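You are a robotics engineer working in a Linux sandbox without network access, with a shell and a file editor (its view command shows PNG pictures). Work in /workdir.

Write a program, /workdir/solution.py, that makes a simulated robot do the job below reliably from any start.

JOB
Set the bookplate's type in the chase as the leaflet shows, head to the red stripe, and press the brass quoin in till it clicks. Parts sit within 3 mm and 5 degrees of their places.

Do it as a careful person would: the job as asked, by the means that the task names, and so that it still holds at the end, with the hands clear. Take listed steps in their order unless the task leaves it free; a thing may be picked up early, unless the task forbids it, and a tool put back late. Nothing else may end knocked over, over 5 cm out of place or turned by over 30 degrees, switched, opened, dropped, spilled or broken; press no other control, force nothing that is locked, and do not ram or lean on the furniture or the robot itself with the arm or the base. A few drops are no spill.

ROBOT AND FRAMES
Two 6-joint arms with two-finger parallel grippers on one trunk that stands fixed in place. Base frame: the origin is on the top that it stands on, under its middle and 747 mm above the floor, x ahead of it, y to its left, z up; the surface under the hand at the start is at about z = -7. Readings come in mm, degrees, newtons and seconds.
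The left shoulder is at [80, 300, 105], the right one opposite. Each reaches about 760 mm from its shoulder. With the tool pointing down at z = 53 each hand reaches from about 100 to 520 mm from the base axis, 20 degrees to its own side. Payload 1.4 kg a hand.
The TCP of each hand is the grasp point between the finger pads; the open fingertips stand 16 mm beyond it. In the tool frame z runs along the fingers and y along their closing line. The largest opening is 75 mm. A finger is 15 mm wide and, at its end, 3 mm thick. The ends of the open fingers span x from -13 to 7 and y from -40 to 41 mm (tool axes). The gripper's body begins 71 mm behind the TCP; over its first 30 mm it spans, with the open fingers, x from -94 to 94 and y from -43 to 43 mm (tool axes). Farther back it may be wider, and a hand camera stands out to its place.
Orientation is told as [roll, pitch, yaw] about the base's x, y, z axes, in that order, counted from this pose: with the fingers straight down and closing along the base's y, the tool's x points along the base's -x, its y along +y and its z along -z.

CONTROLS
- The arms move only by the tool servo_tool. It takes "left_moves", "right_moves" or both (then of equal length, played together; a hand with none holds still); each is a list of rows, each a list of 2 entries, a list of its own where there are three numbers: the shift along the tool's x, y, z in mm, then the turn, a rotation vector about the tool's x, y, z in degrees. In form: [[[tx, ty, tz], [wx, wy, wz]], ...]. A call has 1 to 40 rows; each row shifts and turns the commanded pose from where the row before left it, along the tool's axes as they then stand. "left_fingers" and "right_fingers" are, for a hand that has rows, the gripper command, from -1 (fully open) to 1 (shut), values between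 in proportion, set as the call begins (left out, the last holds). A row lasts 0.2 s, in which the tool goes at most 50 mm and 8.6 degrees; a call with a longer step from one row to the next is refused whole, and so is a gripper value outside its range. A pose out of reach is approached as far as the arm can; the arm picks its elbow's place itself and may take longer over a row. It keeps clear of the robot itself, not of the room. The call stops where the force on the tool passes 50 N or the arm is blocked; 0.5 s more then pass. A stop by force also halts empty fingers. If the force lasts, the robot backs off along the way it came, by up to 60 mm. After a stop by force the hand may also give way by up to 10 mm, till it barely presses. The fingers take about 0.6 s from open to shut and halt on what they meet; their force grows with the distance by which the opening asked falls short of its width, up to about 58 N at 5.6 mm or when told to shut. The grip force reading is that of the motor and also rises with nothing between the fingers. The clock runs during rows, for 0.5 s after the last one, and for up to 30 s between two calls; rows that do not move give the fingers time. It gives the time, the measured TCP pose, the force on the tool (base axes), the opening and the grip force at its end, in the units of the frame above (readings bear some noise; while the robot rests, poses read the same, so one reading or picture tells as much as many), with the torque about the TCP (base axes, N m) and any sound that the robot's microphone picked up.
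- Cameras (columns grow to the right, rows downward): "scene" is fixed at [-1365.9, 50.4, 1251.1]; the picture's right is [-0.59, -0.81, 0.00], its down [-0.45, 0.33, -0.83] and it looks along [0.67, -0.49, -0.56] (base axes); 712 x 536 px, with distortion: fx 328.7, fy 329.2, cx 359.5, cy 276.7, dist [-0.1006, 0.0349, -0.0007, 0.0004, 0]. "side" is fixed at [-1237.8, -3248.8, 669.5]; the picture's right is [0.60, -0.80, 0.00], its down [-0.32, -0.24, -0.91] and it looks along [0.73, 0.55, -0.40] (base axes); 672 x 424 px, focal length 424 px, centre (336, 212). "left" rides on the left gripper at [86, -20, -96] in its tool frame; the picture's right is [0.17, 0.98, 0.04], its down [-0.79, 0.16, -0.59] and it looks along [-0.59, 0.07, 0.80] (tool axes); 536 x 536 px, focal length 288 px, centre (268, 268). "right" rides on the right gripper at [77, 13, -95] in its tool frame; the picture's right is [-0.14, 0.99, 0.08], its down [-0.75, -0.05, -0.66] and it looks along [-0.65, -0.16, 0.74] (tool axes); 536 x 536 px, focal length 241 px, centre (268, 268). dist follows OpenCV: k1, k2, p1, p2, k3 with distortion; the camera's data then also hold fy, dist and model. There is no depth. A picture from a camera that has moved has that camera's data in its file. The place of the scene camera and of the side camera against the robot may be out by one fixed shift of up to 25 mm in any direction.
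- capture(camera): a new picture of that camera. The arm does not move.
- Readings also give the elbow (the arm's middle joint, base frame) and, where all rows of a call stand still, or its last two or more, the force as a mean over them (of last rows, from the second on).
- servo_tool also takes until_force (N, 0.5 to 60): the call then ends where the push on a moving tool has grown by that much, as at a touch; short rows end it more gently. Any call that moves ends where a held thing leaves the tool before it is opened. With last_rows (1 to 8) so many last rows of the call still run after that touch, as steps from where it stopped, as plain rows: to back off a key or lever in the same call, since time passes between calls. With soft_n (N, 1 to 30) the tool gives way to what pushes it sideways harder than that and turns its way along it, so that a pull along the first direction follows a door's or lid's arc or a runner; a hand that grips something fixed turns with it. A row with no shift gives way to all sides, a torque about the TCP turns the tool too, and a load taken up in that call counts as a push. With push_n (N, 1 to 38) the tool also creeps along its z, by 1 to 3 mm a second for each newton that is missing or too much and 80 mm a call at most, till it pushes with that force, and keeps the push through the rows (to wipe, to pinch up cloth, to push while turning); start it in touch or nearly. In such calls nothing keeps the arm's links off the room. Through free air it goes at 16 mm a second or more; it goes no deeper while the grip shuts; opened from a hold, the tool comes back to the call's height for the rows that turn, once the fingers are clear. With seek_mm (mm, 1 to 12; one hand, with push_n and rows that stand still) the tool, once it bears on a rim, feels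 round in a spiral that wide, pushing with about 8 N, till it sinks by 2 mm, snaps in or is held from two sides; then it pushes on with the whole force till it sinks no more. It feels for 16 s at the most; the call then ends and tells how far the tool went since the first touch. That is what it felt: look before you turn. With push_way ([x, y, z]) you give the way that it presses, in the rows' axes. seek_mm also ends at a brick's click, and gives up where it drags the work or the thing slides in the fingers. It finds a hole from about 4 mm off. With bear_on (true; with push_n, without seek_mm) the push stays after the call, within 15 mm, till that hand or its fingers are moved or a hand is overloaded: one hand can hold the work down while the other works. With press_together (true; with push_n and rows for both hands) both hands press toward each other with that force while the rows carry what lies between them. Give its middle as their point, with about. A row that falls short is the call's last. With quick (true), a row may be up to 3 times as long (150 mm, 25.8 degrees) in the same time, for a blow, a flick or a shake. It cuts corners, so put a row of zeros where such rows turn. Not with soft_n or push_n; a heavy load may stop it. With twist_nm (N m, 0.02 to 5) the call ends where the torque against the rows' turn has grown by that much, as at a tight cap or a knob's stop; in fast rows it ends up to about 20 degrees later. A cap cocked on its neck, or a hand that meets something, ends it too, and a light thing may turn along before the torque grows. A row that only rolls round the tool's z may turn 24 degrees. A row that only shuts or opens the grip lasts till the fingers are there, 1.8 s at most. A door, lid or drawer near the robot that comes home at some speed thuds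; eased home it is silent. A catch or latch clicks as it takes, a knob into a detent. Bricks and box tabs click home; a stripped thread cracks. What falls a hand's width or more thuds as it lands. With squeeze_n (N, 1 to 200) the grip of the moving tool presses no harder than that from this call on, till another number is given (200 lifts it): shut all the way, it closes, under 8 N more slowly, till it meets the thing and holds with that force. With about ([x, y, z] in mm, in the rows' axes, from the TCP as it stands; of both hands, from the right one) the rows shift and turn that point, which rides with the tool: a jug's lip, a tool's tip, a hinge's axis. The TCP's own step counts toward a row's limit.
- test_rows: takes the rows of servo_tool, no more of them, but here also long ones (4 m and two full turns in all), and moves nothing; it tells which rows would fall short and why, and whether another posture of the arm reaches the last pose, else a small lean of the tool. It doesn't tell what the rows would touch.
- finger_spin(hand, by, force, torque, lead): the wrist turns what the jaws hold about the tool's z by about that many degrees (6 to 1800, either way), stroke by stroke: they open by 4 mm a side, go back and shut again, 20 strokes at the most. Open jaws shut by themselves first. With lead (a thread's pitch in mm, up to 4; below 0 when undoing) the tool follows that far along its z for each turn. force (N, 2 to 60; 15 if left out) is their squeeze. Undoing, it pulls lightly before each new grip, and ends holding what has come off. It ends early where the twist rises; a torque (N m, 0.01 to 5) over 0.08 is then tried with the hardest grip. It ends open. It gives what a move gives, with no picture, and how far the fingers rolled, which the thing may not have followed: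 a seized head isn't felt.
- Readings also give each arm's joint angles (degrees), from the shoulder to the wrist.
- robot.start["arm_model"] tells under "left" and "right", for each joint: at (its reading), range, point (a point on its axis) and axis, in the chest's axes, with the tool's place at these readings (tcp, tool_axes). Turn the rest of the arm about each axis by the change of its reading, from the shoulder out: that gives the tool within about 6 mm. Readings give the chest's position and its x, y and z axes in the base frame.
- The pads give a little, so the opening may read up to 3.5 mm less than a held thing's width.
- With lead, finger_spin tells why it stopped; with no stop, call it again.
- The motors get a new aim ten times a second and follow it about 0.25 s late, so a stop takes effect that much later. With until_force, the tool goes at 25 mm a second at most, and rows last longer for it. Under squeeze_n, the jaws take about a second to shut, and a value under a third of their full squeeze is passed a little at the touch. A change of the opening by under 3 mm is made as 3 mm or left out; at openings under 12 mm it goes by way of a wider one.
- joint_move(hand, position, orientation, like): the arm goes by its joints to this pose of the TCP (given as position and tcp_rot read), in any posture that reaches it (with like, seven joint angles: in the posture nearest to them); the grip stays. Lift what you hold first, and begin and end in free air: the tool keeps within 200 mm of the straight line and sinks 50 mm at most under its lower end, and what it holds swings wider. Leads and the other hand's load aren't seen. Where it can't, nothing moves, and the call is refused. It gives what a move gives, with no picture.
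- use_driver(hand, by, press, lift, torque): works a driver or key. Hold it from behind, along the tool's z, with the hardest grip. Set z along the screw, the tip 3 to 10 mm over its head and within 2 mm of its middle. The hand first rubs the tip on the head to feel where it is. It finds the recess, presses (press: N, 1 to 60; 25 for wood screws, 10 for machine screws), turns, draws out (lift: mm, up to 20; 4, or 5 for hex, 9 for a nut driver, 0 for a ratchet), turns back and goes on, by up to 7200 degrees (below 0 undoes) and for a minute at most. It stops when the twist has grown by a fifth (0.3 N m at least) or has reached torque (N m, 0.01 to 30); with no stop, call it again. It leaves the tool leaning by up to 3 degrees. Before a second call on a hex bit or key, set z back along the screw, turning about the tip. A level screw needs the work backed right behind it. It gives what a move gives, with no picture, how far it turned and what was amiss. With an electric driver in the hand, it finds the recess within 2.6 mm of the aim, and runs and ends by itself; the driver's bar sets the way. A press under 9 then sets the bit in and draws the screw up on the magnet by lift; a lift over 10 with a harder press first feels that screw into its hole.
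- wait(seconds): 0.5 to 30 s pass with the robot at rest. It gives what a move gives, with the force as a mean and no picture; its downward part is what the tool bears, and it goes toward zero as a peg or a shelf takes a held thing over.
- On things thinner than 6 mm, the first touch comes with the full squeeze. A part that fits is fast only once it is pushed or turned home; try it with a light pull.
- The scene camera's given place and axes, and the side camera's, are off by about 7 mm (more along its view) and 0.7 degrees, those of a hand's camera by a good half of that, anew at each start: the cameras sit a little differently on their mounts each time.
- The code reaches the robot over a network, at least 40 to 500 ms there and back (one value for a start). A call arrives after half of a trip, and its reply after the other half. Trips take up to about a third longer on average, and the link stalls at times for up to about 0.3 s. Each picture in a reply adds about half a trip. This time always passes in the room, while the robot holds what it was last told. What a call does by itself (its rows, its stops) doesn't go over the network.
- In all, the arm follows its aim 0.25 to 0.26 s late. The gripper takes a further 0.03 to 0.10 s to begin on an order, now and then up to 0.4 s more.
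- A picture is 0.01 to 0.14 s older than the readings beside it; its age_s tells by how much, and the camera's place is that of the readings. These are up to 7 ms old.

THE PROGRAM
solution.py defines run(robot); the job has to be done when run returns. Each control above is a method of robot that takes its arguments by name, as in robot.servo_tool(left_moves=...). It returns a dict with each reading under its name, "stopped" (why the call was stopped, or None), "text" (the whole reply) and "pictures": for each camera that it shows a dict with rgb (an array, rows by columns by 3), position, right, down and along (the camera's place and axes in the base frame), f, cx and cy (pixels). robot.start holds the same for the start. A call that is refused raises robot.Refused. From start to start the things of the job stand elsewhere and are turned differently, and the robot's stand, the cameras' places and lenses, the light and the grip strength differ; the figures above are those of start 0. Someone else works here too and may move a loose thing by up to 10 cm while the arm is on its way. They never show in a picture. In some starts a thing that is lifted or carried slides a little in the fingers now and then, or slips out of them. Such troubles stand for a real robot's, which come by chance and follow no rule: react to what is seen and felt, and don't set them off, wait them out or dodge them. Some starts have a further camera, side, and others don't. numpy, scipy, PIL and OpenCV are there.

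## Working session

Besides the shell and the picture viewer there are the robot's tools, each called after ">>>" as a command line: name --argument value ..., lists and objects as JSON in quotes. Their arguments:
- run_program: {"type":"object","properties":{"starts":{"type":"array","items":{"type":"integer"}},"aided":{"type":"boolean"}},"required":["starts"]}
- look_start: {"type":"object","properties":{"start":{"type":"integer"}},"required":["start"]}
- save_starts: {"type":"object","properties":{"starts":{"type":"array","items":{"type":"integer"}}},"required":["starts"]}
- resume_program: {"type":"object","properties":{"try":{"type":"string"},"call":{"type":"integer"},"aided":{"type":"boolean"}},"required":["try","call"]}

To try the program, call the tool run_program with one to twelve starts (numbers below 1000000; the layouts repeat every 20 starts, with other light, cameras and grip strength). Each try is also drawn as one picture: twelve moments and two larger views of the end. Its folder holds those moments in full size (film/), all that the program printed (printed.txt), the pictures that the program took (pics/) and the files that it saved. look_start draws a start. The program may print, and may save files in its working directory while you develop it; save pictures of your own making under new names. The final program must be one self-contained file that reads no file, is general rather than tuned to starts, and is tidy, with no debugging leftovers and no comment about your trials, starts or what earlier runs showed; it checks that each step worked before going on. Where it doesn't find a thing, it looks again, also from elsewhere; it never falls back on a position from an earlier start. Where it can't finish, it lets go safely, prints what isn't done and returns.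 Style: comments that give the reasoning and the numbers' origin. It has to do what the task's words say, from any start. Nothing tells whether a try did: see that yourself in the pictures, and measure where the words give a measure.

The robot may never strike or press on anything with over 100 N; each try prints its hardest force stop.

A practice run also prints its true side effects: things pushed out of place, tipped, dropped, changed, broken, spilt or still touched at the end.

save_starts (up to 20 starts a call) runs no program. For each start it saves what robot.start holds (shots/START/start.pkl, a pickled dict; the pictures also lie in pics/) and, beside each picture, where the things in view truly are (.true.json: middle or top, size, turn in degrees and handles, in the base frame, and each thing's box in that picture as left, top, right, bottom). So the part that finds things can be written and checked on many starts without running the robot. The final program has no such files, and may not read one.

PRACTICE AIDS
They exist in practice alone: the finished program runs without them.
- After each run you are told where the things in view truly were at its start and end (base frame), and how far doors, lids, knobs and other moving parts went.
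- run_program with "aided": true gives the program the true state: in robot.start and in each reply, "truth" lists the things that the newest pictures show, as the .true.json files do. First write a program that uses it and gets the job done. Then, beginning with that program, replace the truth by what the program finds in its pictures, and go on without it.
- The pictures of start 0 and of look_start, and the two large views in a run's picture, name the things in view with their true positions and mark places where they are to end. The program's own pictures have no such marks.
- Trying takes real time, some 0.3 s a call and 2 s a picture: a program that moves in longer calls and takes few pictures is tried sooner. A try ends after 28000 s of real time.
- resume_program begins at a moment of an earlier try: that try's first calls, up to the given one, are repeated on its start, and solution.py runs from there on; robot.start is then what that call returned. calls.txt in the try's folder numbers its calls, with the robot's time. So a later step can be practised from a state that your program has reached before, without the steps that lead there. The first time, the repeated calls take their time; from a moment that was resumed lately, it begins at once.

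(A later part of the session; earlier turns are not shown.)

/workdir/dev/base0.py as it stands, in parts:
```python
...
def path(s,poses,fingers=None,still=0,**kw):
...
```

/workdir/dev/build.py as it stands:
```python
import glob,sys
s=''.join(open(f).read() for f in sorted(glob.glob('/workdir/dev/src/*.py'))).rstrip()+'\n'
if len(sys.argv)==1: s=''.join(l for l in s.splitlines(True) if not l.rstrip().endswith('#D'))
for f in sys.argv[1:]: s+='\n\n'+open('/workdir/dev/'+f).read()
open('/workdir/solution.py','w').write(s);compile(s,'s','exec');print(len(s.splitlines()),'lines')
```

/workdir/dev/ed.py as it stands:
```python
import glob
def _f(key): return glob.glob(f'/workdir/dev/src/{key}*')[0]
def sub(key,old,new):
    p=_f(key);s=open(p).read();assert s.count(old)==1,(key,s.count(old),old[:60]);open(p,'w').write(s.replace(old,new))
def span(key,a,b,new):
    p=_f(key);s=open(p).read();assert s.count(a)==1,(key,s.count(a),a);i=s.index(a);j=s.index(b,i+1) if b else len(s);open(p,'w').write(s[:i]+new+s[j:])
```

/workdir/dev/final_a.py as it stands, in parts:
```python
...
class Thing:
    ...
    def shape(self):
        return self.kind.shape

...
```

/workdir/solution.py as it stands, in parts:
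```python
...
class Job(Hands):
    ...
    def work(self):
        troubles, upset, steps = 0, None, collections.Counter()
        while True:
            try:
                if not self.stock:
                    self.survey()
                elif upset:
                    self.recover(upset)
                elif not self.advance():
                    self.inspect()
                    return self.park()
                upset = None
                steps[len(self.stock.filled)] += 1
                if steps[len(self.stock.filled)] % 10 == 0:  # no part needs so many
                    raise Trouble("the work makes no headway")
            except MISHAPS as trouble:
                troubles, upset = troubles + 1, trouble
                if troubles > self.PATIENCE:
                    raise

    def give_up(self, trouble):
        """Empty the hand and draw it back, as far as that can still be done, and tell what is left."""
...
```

>>> run_program --starts '[209,210,211,212,213,214,217,218,219,222,223,225]'

```text
start 209: the program ran to its end; ended at 793 s after 435 calls; force stops 0; side effects: none; picture: runs/030_start209/film.png
truly, at the start (base frame, mm): type chase middle [397.0, 37.0, 8.0], turned -96.0 degrees; star block middle [417.0, 192.0, 8.0], turned 59.0 degrees; letter e block middle [321.0, 249.0, 8.0], turned -39.0 degrees; letter x block middle [484.0, 320.0, 8.0], turned 26.0 degrees; star block middle [532.0, -240.0, 8.0], turned -34.0 degrees; letter l block middle [271.0, 350.0, 8.0], turned 30.0 degrees; letter i block middle [332.0, 416.0, 8.0], turned 168.0 degrees; letter b block middle [405.0, 444.0, 8.0], turned -126.0 degrees; letter r block middle [510.0, 155.0, 8.0], turned -50.0 degrees; letter i block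 middle [230.0, 137.0, 8.0], turned -164.0 degrees; letter s block middle [219.0, -11.0, 8.0], turned 99.0 degrees; wooden reglet middle [152.0, -144.0, 6.0], turned 40.0 degrees; metal furniture bar middle [382.0, -139.0, 6.0], turned 37.0 degrees; spring quoin middle [295.0, -234.0, 4.0], turned -107.0 degrees; letter f block middle [416.0, 322.0, 8.0], turned -100.0 degrees; letter p block middle [437.0, 259.0, 8.0], turned -117.0 degrees
truly, at the end (base frame, mm): type chase middle [397.0, 37.0, 8.0], turned -96.0 degrees; star block middle [439.0, 77.0, 18.0], turned -96.0 degrees; letter e block middle [433.0, 20.0, 18.0], turned -96.0 degrees; letter x block middle [436.0, 45.0, 18.0], turned -96.0 degrees; star block middle [430.0, -10.0, 18.0], turned 84.0 degrees; letter l block middle [387.0, -13.0, 18.0], turned -96.0 degrees; letter i block middle [396.0, 72.0, 18.0], turned 84.0 degrees; letter b block middle [391.0, 25.0, 18.0], turned -96.0 degrees; letter r block middle [394.0, 51.0, 18.0], turned -96.0 degrees; letter i block middle [389.0, 5.0, 18.0], turned 84.0 degrees; letter s block middle [398.0, 89.0, 18.0], turned -96.0 degrees; wooden reglet middle [413.0, 35.0, 17.0], turned 84.0 degrees; metal furniture bar middle [367.0, 40.0, 17.0], turned 84.0 degrees; spring quoin middle [350.0, 42.0, 24.0], turned -96.0 degrees; linen cloth middle [269.0, -377.0, 17.0], its own corners [[242.0, -364.0, -3.0], [158.0, -431.0, 13.0], [371.0, -441.0, -3.0], [307.0, -319.0, -3.0]], 25% lying open; glue bottle middle [156.0, 512.0, 84.0], turned 146.0 degrees

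start 210: the program ran to its end; ended at 939 s after 482 calls; force stops 0; side effects: none; picture: runs/030_start210/film.png
truly, at the start (base frame, mm): type chase middle [337.0, -7.0, 3.0], turned -77.0 degrees; star block middle [397.0, 249.0, 3.0], turned -9.0 degrees; letter e block middle [402.0, -150.0, 3.0], turned 84.0 degrees; letter x block middle [122.0, -146.0, 3.0], turned 117.0 degrees; star block middle [449.0, 206.0, 3.0], turned 170.0 degrees; letter l block middle [279.0, 349.0, 3.0], turned 43.0 degrees; letter i block middle [434.0, 311.0, 3.0], turned 46.0 degrees; letter b block middle [284.0, 261.0, 3.0], turned -158.0 degrees; letter r block middle [467.0, 76.0, 3.0], turned 11.0 degrees; letter i block middle [170.0, -217.0, 3.0], turned -172.0 degrees; letter s block middle [303.0, 115.0, 3.0], turned 138.0 degrees; wooden reglet middle [140.0, -79.0, 1.0], turned 177.0 degrees; metal furniture bar middle [375.0, -302.0, 1.0], turned 14.0 degrees; spring quoin middle [370.0, -221.0, -1.0], turned 21.0 degrees; letter f block middle [331.0, 201.0, 3.0], turned -33.0 degrees; letter p block middle [386.0, 165.0, 2.0], turned -66.0 degrees
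truly, at the end (base frame, mm): type chase middle [337.0, -7.0, 3.0], turned -77.0 degrees; star block middle [384.0, -41.0, 14.0], turned -77.0 degrees; letter e block middle [377.0, -11.0, 14.0], turned -77.0 degrees; letter x block middle [372.0, 13.0, 14.0], turned -77.0 degrees; star block middle [365.0, 45.0, 14.0], turned 103.0 degrees; letter l block middle [344.0, -57.0, 14.0], turned -77.0 degrees; letter i block middle [325.0, 26.0, 14.0], turned -77.0 degrees; letter b block middle [336.0, -21.0, 14.0], turned -77.0 degrees; letter r block middle [330.0, 6.0, 14.0], turned -77.0 degrees; letter i block middle [340.0, -40.0, 14.0], turned 103.0 degrees; letter s block middle [321.0, 43.0, 14.0], turned -77.0 degrees; wooden reglet middle [354.0, -3.0, 12.0], turned -77.0 degrees; metal furniture bar middle [308.0, -14.0, 12.0], turned 103.0 degrees; spring quoin middle [291.0, -17.0, 19.0], turned 102.0 degrees; glue bottle middle [240.0, 510.0, 79.0], turned 125.0 degrees; letter f block middle [331.0, 201.0, 3.0], turned -33.0 degrees

start 211: the program ran to its end; ended at 776 s after 481 calls; force stops 0; side effects: none; picture: runs/030_start211/film.png
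truly, at the start (base frame, mm): type chase middle [302.0, -68.0, 4.0], turned 8.0 degrees; letter e block middle [94.0, -170.0, 3.0], turned 27.0 degrees; letter x block middle [241.0, 80.0, 3.0], turned 49.0 degrees; star block middle [451.0, -164.0, 3.0], turned -17.0 degrees; letter l block middle [218.0, -266.0, 3.0], turned 148.0 degrees; letter i block middle [365.0, 381.0, 3.0], turned -114.0 degrees; letter b block middle [310.0, 311.0, 3.0], turned 12.0 degrees; letter r block middle [400.0, 117.0, 3.0], turned -147.0 degrees; letter i block middle [241.0, 412.0, 3.0], turned 22.0 degrees; letter s block middle [191.0, 165.0, 3.0], turned 19.0 degrees; wooden reglet middle [101.0, 19.0, 2.0], turned -86.0 degrees; metal furniture bar middle [450.0, -294.0, 2.0], turned 54.0 degrees; spring quoin middle [445.0, -40.0, 0.0], turned -85.0 degrees; letter p block middle [385.0, 245.0, 2.0], turned -123.0 degrees; linen cloth middle [362.0, -457.0, 12.0], its own corners [[332.0, -451.0, -8.0], [272.0, -540.0, 7.0], [478.0, -488.0, -8.0], [382.0, -390.0, -8.0]], 25% lying open; letter f block middle [236.0, 203.0, 8.0], turned -62.0 degrees
truly, at the end (base frame, mm): type chase middle [302.0, -68.0, 4.0], turned 8.0 degrees; star block middle [249.0, -34.0, 15.0], turned -172.0 degrees; letter e block middle [310.0, -25.0, 15.0], turned 8.0 degrees; letter x block middle [283.0, -29.0, 15.0], turned 8.0 degrees; star block middle [343.0, -21.0, 15.0], turned 8.0 degrees; letter i block middle [266.0, -78.0, 15.0], turned -172.0 degrees; letter b block middle [317.0, -71.0, 15.0], turned 8.0 degrees; letter r block middle [288.0, -75.0, 15.0], turned 8.0 degrees; letter i block middle [338.0, -68.0, 15.0], turned 8.0 degrees; letter s block middle [247.0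, -81.0, 15.0], turned 8.0 degrees; wooden reglet middle [299.0, -50.0, 14.0], turned -172.0 degrees; metal furniture bar middle [307.0, -100.0, 14.0], turned 8.0 degrees; spring quoin middle [310.0, -118.0, 21.0], turned -172.0 degrees; letter f block middle [236.0, 203.0, 8.0], turned -62.0 degrees; linen cloth middle [362.0, -457.0, 12.0], its own corners [[332.0, -451.0, -8.0], [272.0, -540.0, 7.0], [478.0, -488.0, -8.0], [382.0, -390.0, -8.0]], 25% lying open; letter p block middle [385.0, 245.0, 2.0], turned -123.0 degrees

start 212: the program ran to its end; ended at 783 s after 470 calls; force stops 0; side effects: none; picture: runs/030_start212/film.png
truly, at the start (base frame, mm): type chase middle [353.0, -40.0, 6.0], turned 38.0 degrees; star block middle [333.0, -268.0, 6.0], turned 169.0 degrees; letter e block middle [219.0, 157.0, 6.0], turned 55.0 degrees; letter x block middle [324.0, 289.0, 6.0], turned -163.0 degrees; star block middle [398.0, 274.0, 6.0], turned -107.0 degrees; letter l block middle [392.0, 181.0, 6.0], turned 79.0 degrees; letter i block middle [457.0, 324.0, 6.0], turned 40.0 degrees; letter b block middle [219.0, 227.0, 6.0], turned 71.0 degrees; letter r block middle [197.0, -152.0, 6.0], turned 159.0 degrees; letter i block middle [119.0, 105.0, 6.0], turned 24.0 degrees; letter s block middle [360.0, -202.0, 6.0], turned -126.0 degrees; wooden reglet middle [363.0, -406.0, 4.0], turned 150.0 degrees; metal furniture bar middle [131.0, 1.0, 4.0], turned -29.0 degrees; spring quoin middle [513.0, -305.0, 3.0], turned -42.0 degrees; letter f block middle [327.0, 214.0, 7.0], turned -50.0 degrees; letter p block middle [425.0, 119.0, 6.0], turned -131.0 degrees
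truly, at the end (base frame, mm): type chase middle [353.0, -40.0, 6.0], turned 38.0 degrees; star block middle [363.0, 13.0, 16.0], turned -142.0 degrees; letter e block middle [341.0, -4.0, 16.0], turned 38.0 degrees; letter x block middle [322.0, -19.0, 16.0], turned 38.0 degrees; star block middle [298.0, -37.0, 16.0], turned -142.0 degrees; letter l block middle [394.0, -14.0, 16.0], turned 38.0 degrees; letter i block middle [329.0, -64.0, 16.0], turned -142.0 degrees; letter b block middle [365.0, -36.0, 16.0], turned 38.0 degrees; letter r block middle [345.0, -51.0, 16.0], turned 38.0 degrees; letter i block middle [380.0, -25.0, 16.0], turned -142.0 degrees; letter s block middle [317.0, -74.0, 16.0], turned 38.0 degrees; wooden reglet middle [343.0, -28.0, 15.0], turned -142.0 degrees; metal furniture bar middle [370.0, -62.0, 15.0], turned -142.0 degrees; spring quoin middle [380.0, -75.0, 21.0], turned -142.0 degrees; glue bottle middle [210.0, -501.0, 83.0], turned 168.0 degrees; letter f block middle [327.0, 214.0, 7.0], turned -50.0 degrees

start 213: the program ran to its end; ended at 902 s after 484 calls; force stops 0; side effects: none; picture: runs/030_start213/film.png
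truly, at the start (base frame, mm): type chase middle [359.0, -9.0, 9.0], turned -175.0 degrees; star block middle [412.0, 381.0, 9.0], turned -100.0 degrees; letter e block middle [265.0, -219.0, 9.0], turned -172.0 degrees; letter x block middle [79.0, 142.0, 9.0], turned -123.0 degrees; star block middle [381.0, -193.0, 9.0], turned 135.0 degrees; letter l block middle [161.0, 310.0, 9.0], turned -58.0 degrees; letter i block middle [275.0, 266.0, 9.0], turned -17.0 degrees; letter b block middle [146.0, 41.0, 9.0], turned 156.0 degrees; letter r block middle [203.0, 250.0, 9.0], turned -81.0 degrees; letter i block middle [562.0, -231.0, 9.0], turned 102.0 degrees; letter s block middle [165.0, -216.0, 9.0], turned -85.0 degrees; wooden reglet middle [444.0, -238.0, 7.0], turned -170.0 degrees; metal furniture bar middle [516.0, -327.0, 7.0], turned 155.0 degrees; spring quoin middle [331.0, -359.0, 5.0], turned -8.0 degrees; letter p block middle [378.0, 193.0, 8.0], turned -47.0 degrees; letter f block middle [311.0, 159.0, 8.0], turned -62.0 degrees
truly, at the end (base frame, mm): type chase middle [359.0, -9.0, 9.0], turned -175.0 degrees; star block middle [317.0, -53.0, 21.0], turned 5.0 degrees; letter e block middle [349.0, -51.0, 21.0], turned -175.0 degrees; letter x block middle [376.0, -48.0, 21.0], turned -175.0 degrees; star block middle [410.0, -45.0, 21.0], turned -175.0 degrees; letter l block middle [305.0, -9.0, 21.0], turned -175.0 degrees; letter i block middle [396.0, -1.0, 21.0], turned 5.0 degrees; letter b block middle [345.0, -5.0, 21.0], turned -175.0 degrees; letter r block middle [374.0, -3.0, 21.0], turned -175.0 degrees; letter i block middle [324.0, -7.0, 21.0], turned -175.0 degrees; letter s block middle [415.0, 1.0, 21.0], turned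 -175.0 degrees; wooden reglet middle [361.0, -27.0, 19.0], turned -175.0 degrees; metal furniture bar middle [357.0, 24.0, 19.0], turned -175.0 degrees; spring quoin middle [355.0, 41.0, 27.0], turned -175.0 degrees; letter f block middle [311.0, 159.0, 8.0], turned -62.0 degrees; letter p block middle [378.0, 193.0, 8.0], turned -47.0 degrees

start 214: the program ran to its end; ended at 927 s after 482 calls; force stops 0; side effects: none; picture: runs/030_start214/film.png
truly, at the start (base frame, mm): type chase middle [361.0, -59.0, 3.0], turned 179.0 degrees; star block middle [359.0, 353.0, 2.0], turned 41.0 degrees; letter e block middle [309.0, 201.0, 2.0], turned 73.0 degrees; letter x block middle [185.0, -239.0, 2.0], turned 45.0 degrees; star block middle [380.0, 109.0, 2.0], turned 89.0 degrees; letter l block middle [179.0, 259.0, 2.0], turned -168.0 degrees; letter i block middle [165.0, -19.0, 2.0], turned 178.0 degrees; letter b block middle [240.0, 82.0, 2.0], turned 141.0 degrees; letter r block middle [244.0, 139.0, 2.0], turned 83.0 degrees; letter i block middle [99.0, -86.0, 2.0], turned 107.0 degrees; letter s block middle [421.0, 457.0, 2.0], turned -107.0 degrees; wooden reglet middle [402.0, -292.0, 1.0], turned 18.0 degrees; metal furniture bar middle [288.0, -246.0, 1.0], turned 98.0 degrees; spring quoin middle [491.0, -199.0, -1.0], turned -129.0 degrees; letter f block middle [321.0, 306.0, 7.0], turned -118.0 degrees; letter p block middle [391.0, 227.0, 3.0], turned -99.0 degrees
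truly, at the end (base frame, mm): type chase middle [361.0, -59.0, 3.0], turned 179.0 degrees; star block middle [404.0, -98.0, 13.0], turned 179.0 degrees; letter e block middle [348.0, -97.0, 13.0], turned 179.0 degrees; letter x block middle [373.0, -97.0, 13.0], turned 179.0 degrees; star block middle [318.0, -97.0, 13.0], turned -1.0 degrees; letter l block middle [311.0, -55.0, 13.0], turned 179.0 degrees; letter i block middle [396.0, -55.0, 13.0], turned -1.0 degrees; letter b block middle [349.0, -55.0, 13.0], turned 179.0 degrees; letter r block middle [375.0, -55.0, 13.0], turned 179.0 degrees; letter i block middle [329.0, -55.0, 13.0], turned -1.0 degrees; letter s block middle [413.0, -56.0, 13.0], turned 179.0 degrees; wooden reglet middle [361.0, -76.0, 12.0], turned 179.0 degrees; metal furniture bar middle [362.0, -30.0, 12.0], turned 179.0 degrees; spring quoin middle [361.0, -13.0, 19.0], turned 180.0 degrees; linen cloth middle [276.0, -432.0, 12.0], its own corners [[247.0, -421.0, -8.0], [171.0, -495.0, 7.0], [383.0, -486.0, -8.0], [309.0, -371.0, -8.0]], 25% lying open; letter f block middle [321.0, 306.0, 7.0], turned -118.0 degrees

start 217: the program ran to its end; ended at 1443 s after 686 calls; force stops 0; side effects: none; picture: runs/030_start217/film.png
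truly, at the start (base frame, mm): type chase middle [381.0, 0.0, 12.0], turned -105.0 degrees; star block middle [430.0, 318.0, 12.0], turned 92.0 degrees; letter x block middle [433.0, 238.0, 12.0], turned -36.0 degrees; star block middle [222.0, -227.0, 12.0], turned 64.0 degrees; letter i block middle [301.0, 357.0, 12.0], turned 92.0 degrees; letter b block middle [567.0, 375.0, 12.0], turned 169.0 degrees; letter r block middle [519.0, -311.0, 12.0], turned -136.0 degrees; letter i block middle [483.0, -372.0, 12.0], turned -10.0 degrees; letter s block middle [464.0, 188.0, 12.0], turned -16.0 degrees; wooden reglet middle [383.0, -166.0, 10.0], turned 9.0 degrees; metal furniture bar middle [273.0, -324.0, 10.0], turned 152.0 degrees; spring quoin middle [394.0, -272.0, 8.0], turned 88.0 degrees; letter f block middle [325.0, 291.0, 16.0], turned -65.0 degrees; letter p block middle [379.0, 180.0, 11.0], turned -150.0 degrees; marble bookend middle [398.0, 509.0, 67.0], turned 157.0 degrees; linen cloth middle [322.0, -481.0, 21.0], its own corners [[293.0, -471.0, 0.0], [222.0, -551.0, 16.0], [433.0, -527.0, 0.0], [351.0, -417.0, 0.0]], 25% lying open
truly, at the end (base frame, mm): type chase middle [381.0, 0.0, 12.0], turned -105.0 degrees; star block middle [409.0, -55.0, 24.0], turned -105.0 degrees; letter e block middle [417.0, -24.0, 24.0], turned -105.0 degrees; letter x block middle [425.0, 3.0, 24.0], turned -105.0 degrees; star block middle [434.0, 36.0, 24.0], turned 75.0 degrees; letter l block middle [363.0, -51.0, 24.0], turned -105.0 degrees; letter i block middle [368.0, -32.0, 24.0], turned -105.0 degrees; letter b block middle [373.0, -12.0, 24.0], turned -105.0 degrees; letter r block middle [381.0, 16.0, 24.0], turned -105.0 degrees;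 letter i block middle [387.0, 38.0, 24.0], turned -105.0 degrees; letter s block middle [392.0, 56.0, 24.0], turned -105.0 degrees; wooden reglet middle [399.0, -4.0, 22.0], turned 75.0 degrees; metal furniture bar middle [350.0, 9.0, 22.0], turned -105.0 degrees; spring quoin middle [333.0, 14.0, 30.0], turned -106.0 degrees; linen cloth middle [322.0, -481.0, 21.0], its own corners [[293.0, -471.0, 0.0], [222.0, -551.0, 16.0], [433.0, -527.0, 0.0], [351.0, -417.0, 0.0]], 25% lying open; marble bookend middle [398.0, 509.0, 67.0], turned 157.0 degrees

start 218: the program ran to its end; ended at 813 s after 426 calls; force stops 0; side effects: none; picture: runs/030_start218/film.png
truly, at the start (base frame, mm): type chase middle [342.0, -20.0, 3.0], turned -175.0 degrees; star block middle [367.0, 260.0, 2.0], turned 16.0 degrees; letter e block middle [177.0, 286.0, 2.0], turned 134.0 degrees; letter x block middle [184.0, 439.0, 2.0], turned 16.0 degrees; star block middle [328.0, 145.0, 2.0], turned -115.0 degrees; letter l block middle [387.0, 340.0, 2.0], turned -14.0 degrees; letter b block middle [313.0, 306.0, 2.0], turned -151.0 degrees; letter i block middle [497.0, -229.0, 2.0], turned -13.0 degrees; wooden reglet middle [258.0, -311.0, 1.0], turned 178.0 degrees; metal furniture bar middle [289.0, -255.0, 1.0], turned 0.0 degrees; spring quoin middle [418.0, -255.0, -1.0], turned -88.0 degrees; letter p block middle [392.0, 203.0, 5.0], turned -172.0 degrees; letter f block middle [288.0, 254.0, 1.0], turned -86.0 degrees; linen cloth middle [327.0, -458.0, 11.0], its own corners [[298.0, -451.0, -9.0], [232.0, -535.0, 7.0], [441.0, -496.0, -9.0], [351.0, -392.0, -9.0]], 25% lying open; glue bottle middle [603.0, -346.0, 78.0], turned 38.0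 degrees; bookplate leaflet middle [581.0, 69.0, 133.0], turned -83.0 degrees
truly, at the end (base frame, mm): type chase middle [342.0, -20.0, 3.0], turned -175.0 degrees; star block middle [392.0, -56.0, 14.0], turned 5.0 degrees; letter e block middle [332.0, -62.0, 14.0], turned -175.0 degrees; letter x block middle [359.0, -59.0, 14.0], turned -175.0 degrees; star block middle [301.0, -64.0, 14.0], turned 5.0 degrees; letter l block middle [289.0, -20.0, 14.0], turned -175.0 degrees; letter i block middle [379.0, -13.0, 14.0], turned 5.0 degrees; letter b block middle [329.0, -17.0, 14.0], turned -175.0 degrees; letter r block middle [357.0, -15.0, 14.0], turned -175.0 degrees; letter i block middle [308.0, -19.0, 14.0], turned 5.0 degrees; letter s block middle [397.0, -11.0, 14.0], turned -175.0 degrees; wooden reglet middle [344.0, -38.0, 12.0], turned -175.0 degrees; metal furniture bar middle [340.0, 11.0, 12.0], turned 5.0 degrees; spring quoin middle [338.0, 29.0, 20.0], turned 5.0 degrees; linen cloth middle [327.0, -458.0, 11.0], its own corners [[298.0, -451.0, -9.0], [232.0, -535.0, 7.0], [441.0, -496.0, -9.0], [351.0, -392.0, -9.0]], 25% lying open; glue bottle middle [603.0, -346.0, 78.0], turned 38.0 degrees

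start 219: the program ran to its end; ended at 870 s after 446 calls; force stops 0; side effects: none; picture: runs/030_start219/film.png
truly, at the start (base frame, mm): type chase middle [295.0, -48.0, 11.0], turned -85.0 degrees; star block middle [239.0, -202.0, 11.0], turned -119.0 degrees; letter e block middle [302.0, -348.0, 11.0], turned 63.0 degrees; letter x block middle [212.0, 303.0, 11.0], turned -14.0 degrees; star block middle [322.0, 232.0, 11.0], turned 70.0 degrees; letter l block middle [180.0, 80.0, 11.0], turned 81.0 degrees; letter i block middle [384.0, -313.0, 11.0], turned 161.0 degrees; letter b block middle [346.0, 285.0, 11.0], turned -57.0 degrees; letter r block middle [108.0, 43.0, 11.0], turned 101.0 degrees; letter i block middle [301.0, 76.0, 11.0], turned 104.0 degrees; letter s block middle [448.0, 323.0, 11.0], turned 88.0 degrees; wooden reglet middle [134.0, -111.0, 9.0], turned -100.0 degrees; metal furniture bar middle [362.0, -240.0, 9.0], turned -10.0 degrees; spring quoin middle [254.0, -401.0, 7.0], turned -175.0 degrees; letter f block middle [264.0, 202.0, 10.0], turned -92.0 degrees; letter p block middle [388.0, 128.0, 10.0], turned -123.0 degrees
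truly, at the end (base frame, mm): type chase middle [295.0, -48.0, 11.0], turned -85.0 degrees; star block middle [336.0, -87.0, 21.0], turned -85.0 degrees; letter e block middle [333.0, -57.0, 21.0], turned -85.0 degrees; letter x block middle [331.0, -33.0, 21.0], turned -85.0 degrees; star block middle [328.0, -2.0, 21.0], turned -85.0 degrees; letter l block middle [295.0, -97.0, 21.0], turned -85.0 degrees; letter i block middle [293.0, -80.0, 21.0], turned -85.0 degrees; letter b block middle [292.0, -61.0, 21.0], turned -85.0 degrees; letter r block middle [289.0, -35.0, 21.0], turned -85.0 degrees; letter i block middle [287.0, -15.0, 21.0], turned 95.0 degrees; letter s block middle [286.0, 2.0, 21.0], turned -85.0 degrees; wooden reglet middle [311.0, -46.0, 20.0], turned -85.0 degrees; metal furniture bar middle [266.0, -50.0, 20.0], turned 95.0 degrees; spring quoin middle [249.0, -52.0, 27.0], turned -84.0 degrees; letter f block middle [264.0, 202.0, 10.0], turned -92.0 degrees; linen cloth middle [265.0, -529.0, 20.0], its own corners [[237.0, -518.0, 0.0], [161.0, -594.0, 16.0], [373.0, -581.0, 0.0], [297.0, -467.0, 0.0]], 25% lying open

start 222: the program ran to its end; ended at 788 s after 474 calls; force stops 0; side effects: none; picture: runs/030_start222/film.png
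truly, at the start (base frame, mm): type chase middle [357.0, -32.0, 10.0], turned 167.0 degrees; star block middle [367.0, 95.0, 10.0], turned 162.0 degrees; letter e block middle [445.0, -280.0, 10.0], turned -85.0 degrees; letter x block middle [333.0, 321.0, 10.0], turned -74.0 degrees; letter l block middle [525.0, 222.0, 10.0], turned 178.0 degrees; letter i block middle [234.0, 73.0, 10.0], turned 155.0 degrees; letter r block middle [481.0, -328.0, 10.0], turned 8.0 degrees; letter s block middle [531.0, 322.0, 10.0], turned 65.0 degrees; metal furniture bar middle [299.0, -248.0, 8.0], turned -103.0 degrees; spring quoin middle [407.0, -201.0, 6.0], turned -51.0 degrees; letter f block middle [447.0, 259.0, 15.0], turned -102.0 degrees; letter p block middle [397.0, 192.0, 11.0], turned -45.0 degrees; linen cloth middle [224.0, -435.0, 19.0], its own corners [[198.0, -420.0, -1.0], [110.0, -482.0, 15.0], [322.0, -505.0, -1.0], [266.0, -380.0, -1.0]], 25% lying open; marble bookend middle [511.0, 512.0, 66.0], turned 145.0 degrees; bookplate leaflet middle [639.0, 22.0, 136.0], turned -104.0 degrees; wall shelf leaflet middle [478.0, -275.0, -219.0], turned -97.0 degrees
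truly, at the end (base frame, mm): type chase middle [357.0, -32.0, 10.0], turned 167.0 degrees; star block middle [307.0, -59.0, 21.0], turned 167.0 degrees; letter e block middle [336.0, -66.0, 21.0], turned 167.0 degrees; letter x block middle [361.0, -72.0, 21.0], turned 167.0 degrees; star block middle [392.0, -79.0, 21.0], turned -13.0 degrees; letter l block middle [309.0, -16.0, 21.0], turned 167.0 degrees; letter i block middle [327.0, -20.0, 21.0], turned -13.0 degrees; letter b block middle [346.0, -25.0, 21.0], turned 167.0 degrees; letter r block middle [372.0, -31.0, 21.0], turned 167.0 degrees; letter i block middle [392.0, -36.0, 21.0], turned 167.0 degrees; letter s block middle [409.0, -40.0, 21.0], turned 167.0 degrees; wooden reglet middle [354.0, -48.0, 19.0], turned -13.0 degrees; metal furniture bar middle [365.0, -2.0, 19.0], turned -14.0 degrees; spring quoin middle [368.0, 14.0, 26.0], turned -14.0 degrees; linen cloth middle [224.0, -435.0, 19.0], its own corners [[198.0, -420.0, -1.0], [110.0, -482.0, 15.0], [322.0, -505.0, -1.0], [266.0, -380.0, -1.0]], 25% lying open; letter p block middle [397.0, 192.0, 11.0], turned -45.0 degrees

start 223: the program ran to its end; ended at 731 s after 471 calls; force stops 0; side effects: none; picture: runs/030_start223/film.png
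truly, at the start (base frame, mm): type chase middle [197.0, 12.0, 3.0], turned -92.0 degrees; star block middle [328.0, 270.0, 3.0], turned -92.0 degrees; letter e block middle [365.0, 200.0, 3.0], turned 38.0 degrees; letter x block middle [277.0, -394.0, 3.0], turned -109.0 degrees; star block middle [443.0, 15.0, 3.0], turned 93.0 degrees; letter l block middle [481.0, 117.0, 3.0], turned 159.0 degrees; letter i block middle [439.0, -114.0, 3.0], turned -57.0 degrees; letter b block middle [227.0, 154.0, 3.0], turned -175.0 degrees; letter r block middle [316.0, -219.0, 3.0], turned 66.0 degrees; letter s block middle [232.0, 250.0, 3.0], turned -127.0 degrees; wooden reglet middle [380.0, -416.0, 1.0], turned -144.0 degrees; metal furniture bar middle [389.0, -94.0, 1.0], turned 71.0 degrees; spring quoin middle [233.0, -167.0, -1.0], turned -175.0 degrees; letter f block middle [313.0, 168.0, 3.0], turned -121.0 degrees; letter p block middle [419.0, 72.0, 6.0], turned -83.0 degrees; bookplate leaflet middle [604.0, -141.0, 127.0], turned -101.0 degrees
truly, at the end (base frame, mm): type chase middle [197.0, 12.0, 3.0], turned -92.0 degrees; star block middle [236.0, -36.0, 15.0], turned -92.0 degrees; letter x block middle [239.0, 24.0, 15.0], turned -92.0 degrees; star block middle [240.0, 58.0, 15.0], turned 88.0 degrees; letter l block middle [190.0, -42.0, 15.0], turned -92.0 degrees; letter r block middle [193.0, 27.0, 15.0], turned -92.0 degrees; metal furniture bar middle [165.0, 14.0, 13.0], turned 88.0 degrees; spring quoin middle [147.0, 14.0, 21.0], turned -92.0 degrees; letter f block middle [313.0, 168.0, 3.0], turned -121.0 degrees; linen cloth middle [242.0, -552.0, 12.0], its own corners [[215.0, -539.0, -9.0], [133.0, -608.0, 7.0], [346.0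, -614.0, -9.0], [280.0, -493.0, -9.0]], 25% lying open; letter p block middle [419.0, 72.0, 6.0], turned -83.0 degrees; marble bookend middle [525.0, -603.0, 58.0], turned 42.0 degrees

start 225: the program ran to its end; ended at 1283 s after 605 calls; force stops 0; side effects: none; picture: runs/030_start225/film.png
truly, at the start (base frame, mm): type chase middle [358.0, 73.0, 3.0], turned 174.0 degrees; star block middle [218.0, 340.0, 3.0], turned 122.0 degrees; letter e block middle [170.0, 191.0, 3.0], turned -116.0 degrees; letter x block middle [174.0, -216.0, 3.0], turned 154.0 degrees; letter l block middle [341.0, -64.0, 3.0], turned 163.0 degrees; letter i block middle [441.0, 456.0, 3.0], turned 23.0 degrees; letter b block middle [196.0, 107.0, 3.0], turned 22.0 degrees; letter r block middle [135.0, 399.0, 3.0], turned 150.0 degrees; letter i block middle [318.0, -253.0, 3.0], turned 62.0 degrees; letter s block middle [367.0, 366.0, 3.0], turned 170.0 degrees; wooden reglet middle [400.0, -164.0, 2.0], turned -94.0 degrees; metal furniture bar middle [194.0, -99.0, 2.0], turned 131.0 degrees; spring quoin middle [620.0, -131.0, -1.0], turned 136.0 degrees; letter p block middle [404.0, 238.0, 8.0], turned -137.0 degrees; linen cloth middle [326.0, -387.0, 12.0], its own corners [[297.0, -378.0, -9.0], [228.0, -460.0, 7.0], [439.0, -430.0, -9.0], [353.0, -322.0, -9.0]], 25% lying open; letter f block middle [288.0, 382.0, 3.0], turned -67.0 degrees
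truly, at the end (base frame, mm): type chase middle [358.0, 73.0, 3.0], turned 174.0 degrees; star block middle [401.0, 26.0, 15.0], turned 174.0 degrees; letter e block middle [339.0, 33.0, 15.0], turned 174.0 degrees; letter x block middle [367.0, 30.0, 15.0], turned 174.0 degrees; star block middle [306.0, 36.0, 15.0], turned 174.0 degrees; letter l block middle [303.0, 83.0, 15.0], turned 174.0 degrees; letter i block middle [396.0, 73.0, 15.0], turned -6.0 degrees; letter b block middle [344.0, 79.0, 15.0], turned 174.0 degrees; letter r block middle [374.0, 76.0, 15.0], turned 174.0 degrees; letter i block middle [323.0, 81.0, 15.0], turned 174.0 degrees; letter s block middle [415.0, 71.0, 15.0], turned 174.0 degrees; wooden reglet middle [357.0, 54.0, 13.0], turned -6.0 degrees; metal furniture bar middle [362.0, 105.0, 13.0], turned 174.0 degrees; spring quoin middle [363.0, 124.0, 21.0], turned -7.0 degrees; letter f block middle [288.0, 382.0, 3.0], turned -67.0 degrees; linen cloth middle [326.0, -387.0, 12.0], its own corners [[297.0, -378.0, -9.0], [228.0, -460.0, 7.0], [439.0, -430.0, -9.0], [353.0, -322.0, -9.0]], 25% lying open
```

```bash
cd /workdir; ls runs/030_start223; for d in runs/030_*; do echo "== $d: $(cat $d/printed.txt | head -5)"; done; head -5 runs/030_start223/calls.txt; tail -3 runs/030_start223/calls.txt; ls runs/030_start223/pics | tail -6
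```

```text
calls.txt
film
film.png
pics
printed.txt
solution.py
== runs/030_start209: 
== runs/030_start210: 
== runs/030_start211: 
== runs/030_start212: 
== runs/030_start213: 
== runs/030_start214: 
== runs/030_start217: 
== runs/030_start218: 
== runs/030_start219: 
== runs/030_start222: 
== runs/030_start223: 
== runs/030_start225: 
1 2.7 s servo_tool
2 5.3 s servo_tool
3 8.7 s servo_tool
4 8.8 s capture
5 10.7 s servo_tool
469 723.2 s servo_tool
470 723.3 s capture
471 731.4 s servo_tool
512_right.json
512_right.png
514_right.json
514_right.png
516_right.json
516_right.png
```

View /workdir/runs/030_start223/film.png

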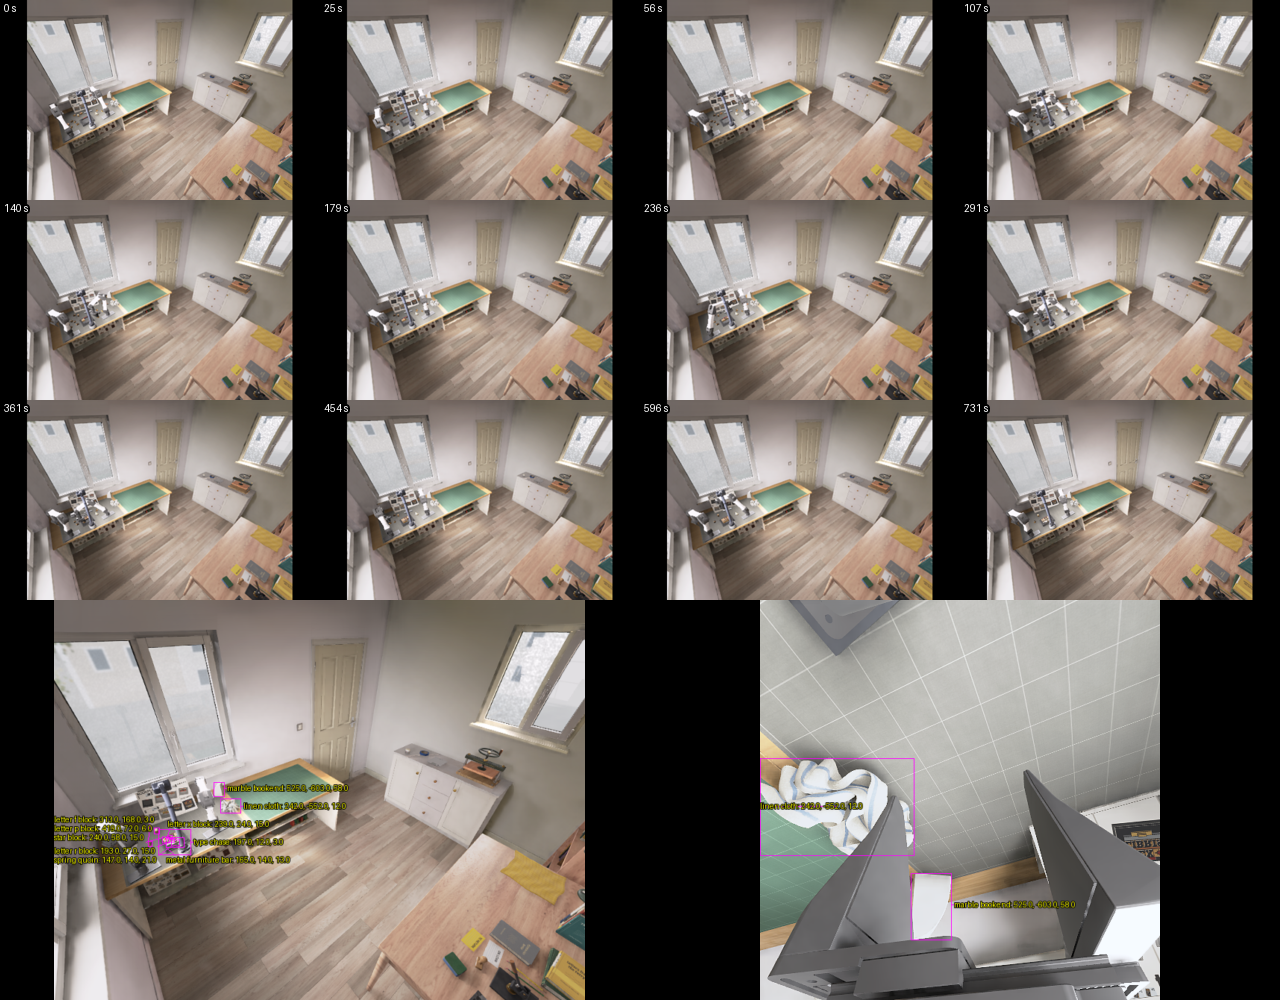

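```bash
cd /workdir && cat > dev/last.py <<'EOF'
import sys,glob,cv2,numpy as np
tiles=[]
for d in sorted(glob.glob(f'/workdir/runs/{sys.argv[1]}_*')):
    best=None
    for p in sorted(glob.glob(d+'/pics/*.png'),key=lambda p:int(p.split('/')[-1].split('_')[0]))[-2:]:
        im=cv2.imread(p); f=im.astype(float)
        red=((f[...,2]>1.6*f[...,1])&(f[...,2]>1.6*f[...,0])&(f[...,2]>70))
        n=red.sum()
        if best is None or n>best[0]: best=(n,im,red)
    n,im,red=best
    ys,xs=np.nonzero(red); cx,cy=(int(np.median(xs)),int(np.median(ys))) if n else (268,268)
    r=150; cx=min(max(cx,r),im.shape[1]-r); cy=min(max(cy,r),im.shape[0]-r)
    t=cv2.resize(im[cy-r:cy+r,cx-r:cx+r],(400,400),interpolation=cv2.INTER_CUBIC)
    cv2.putText(t,d.split('start')[-1],(5,22),0,0.8,(0,255,255),2); tiles.append(t)
while len(tiles)%4: tiles.append(0*tiles[0])
cv2.imwrite('/workdir/dev/pics/last.png',np.vstack([np.hstack(tiles[i:i+4]) for i in range(0,len(tiles),4)]))
EOF
mkdir -p dev/pics; python3 dev/last.py 030
```

```text
(no output)
```

View /workdir/dev/pics/last.png

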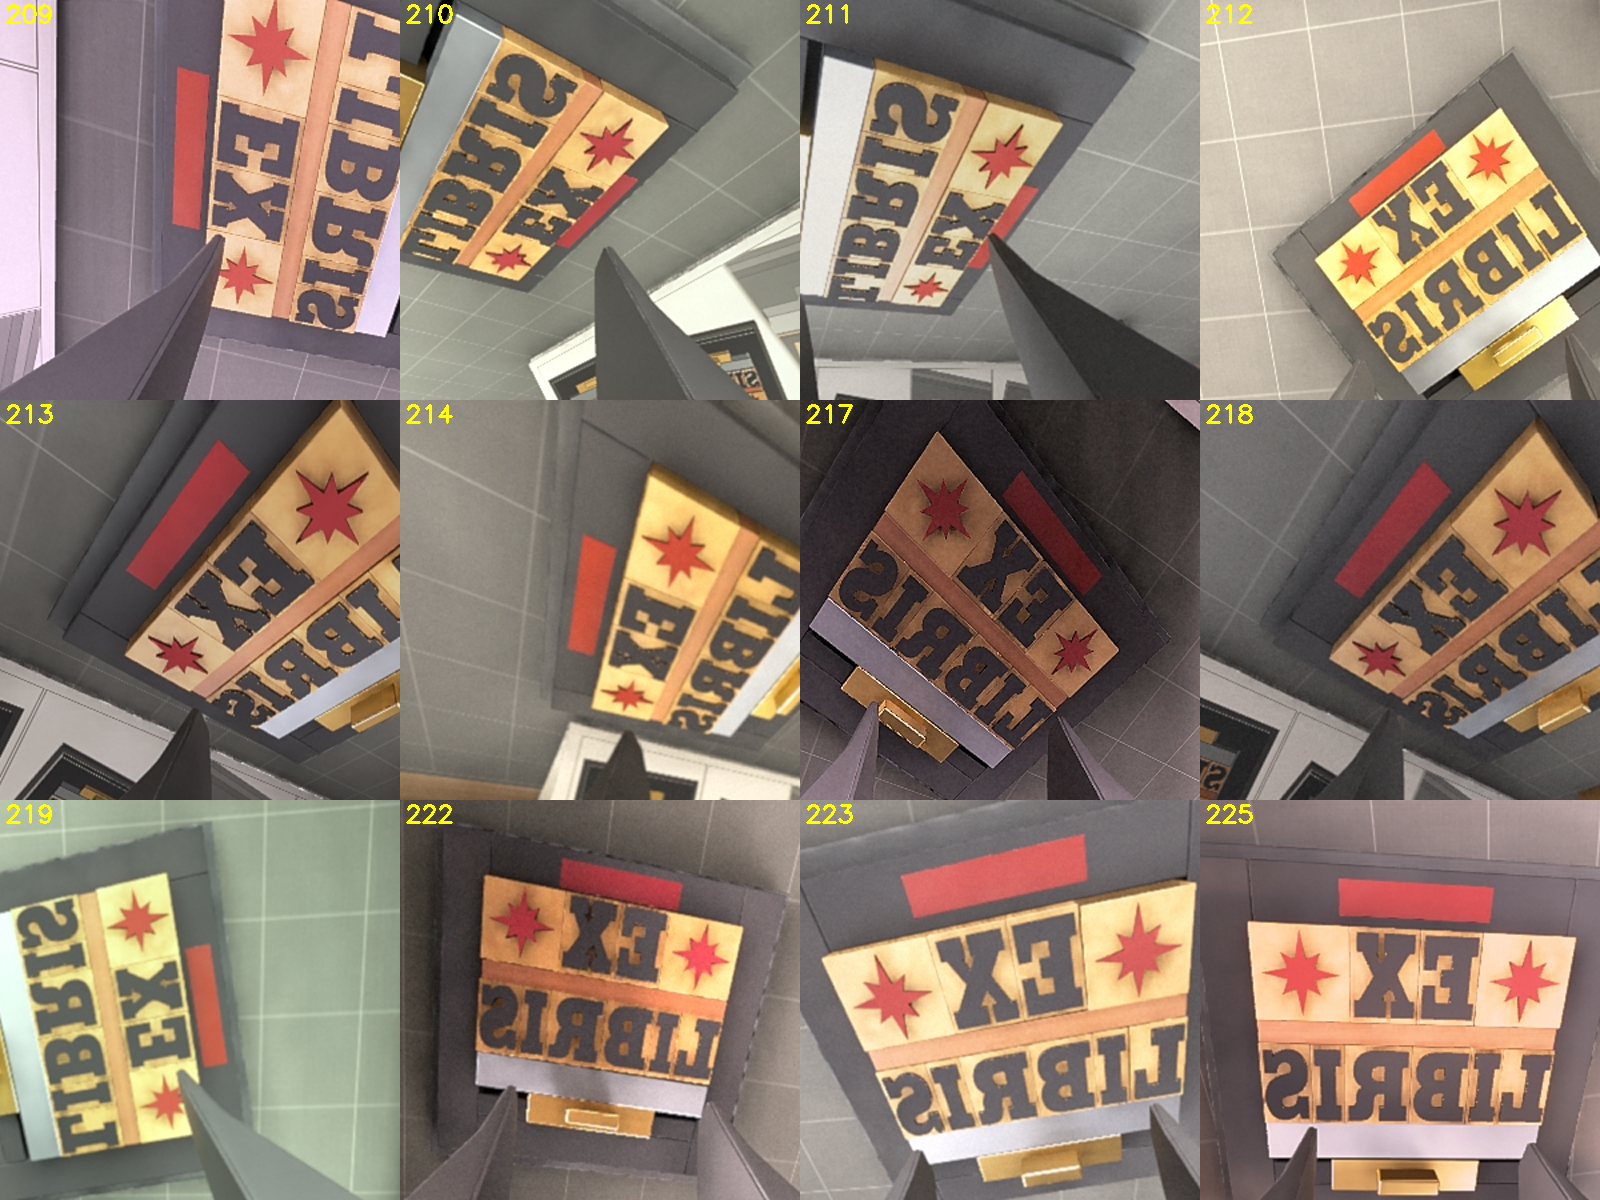

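```bash
cd /workdir && cat > /tmp/e3.py <<'EOF'
import sys; sys.path.insert(0,'/workdir/dev')
from ed import *
sub('90','''                if troubles > self.PATIENCE:
                    raise
''','''                if troubles > self.PATIENCE:
                    raise
                print(f"Looking again, because {trouble}.")
''')
EOF
python3 /tmp/e3.py && python3 dev/build.py && cp solution.py dev/final_b.py
```

```text
2412 lines
```

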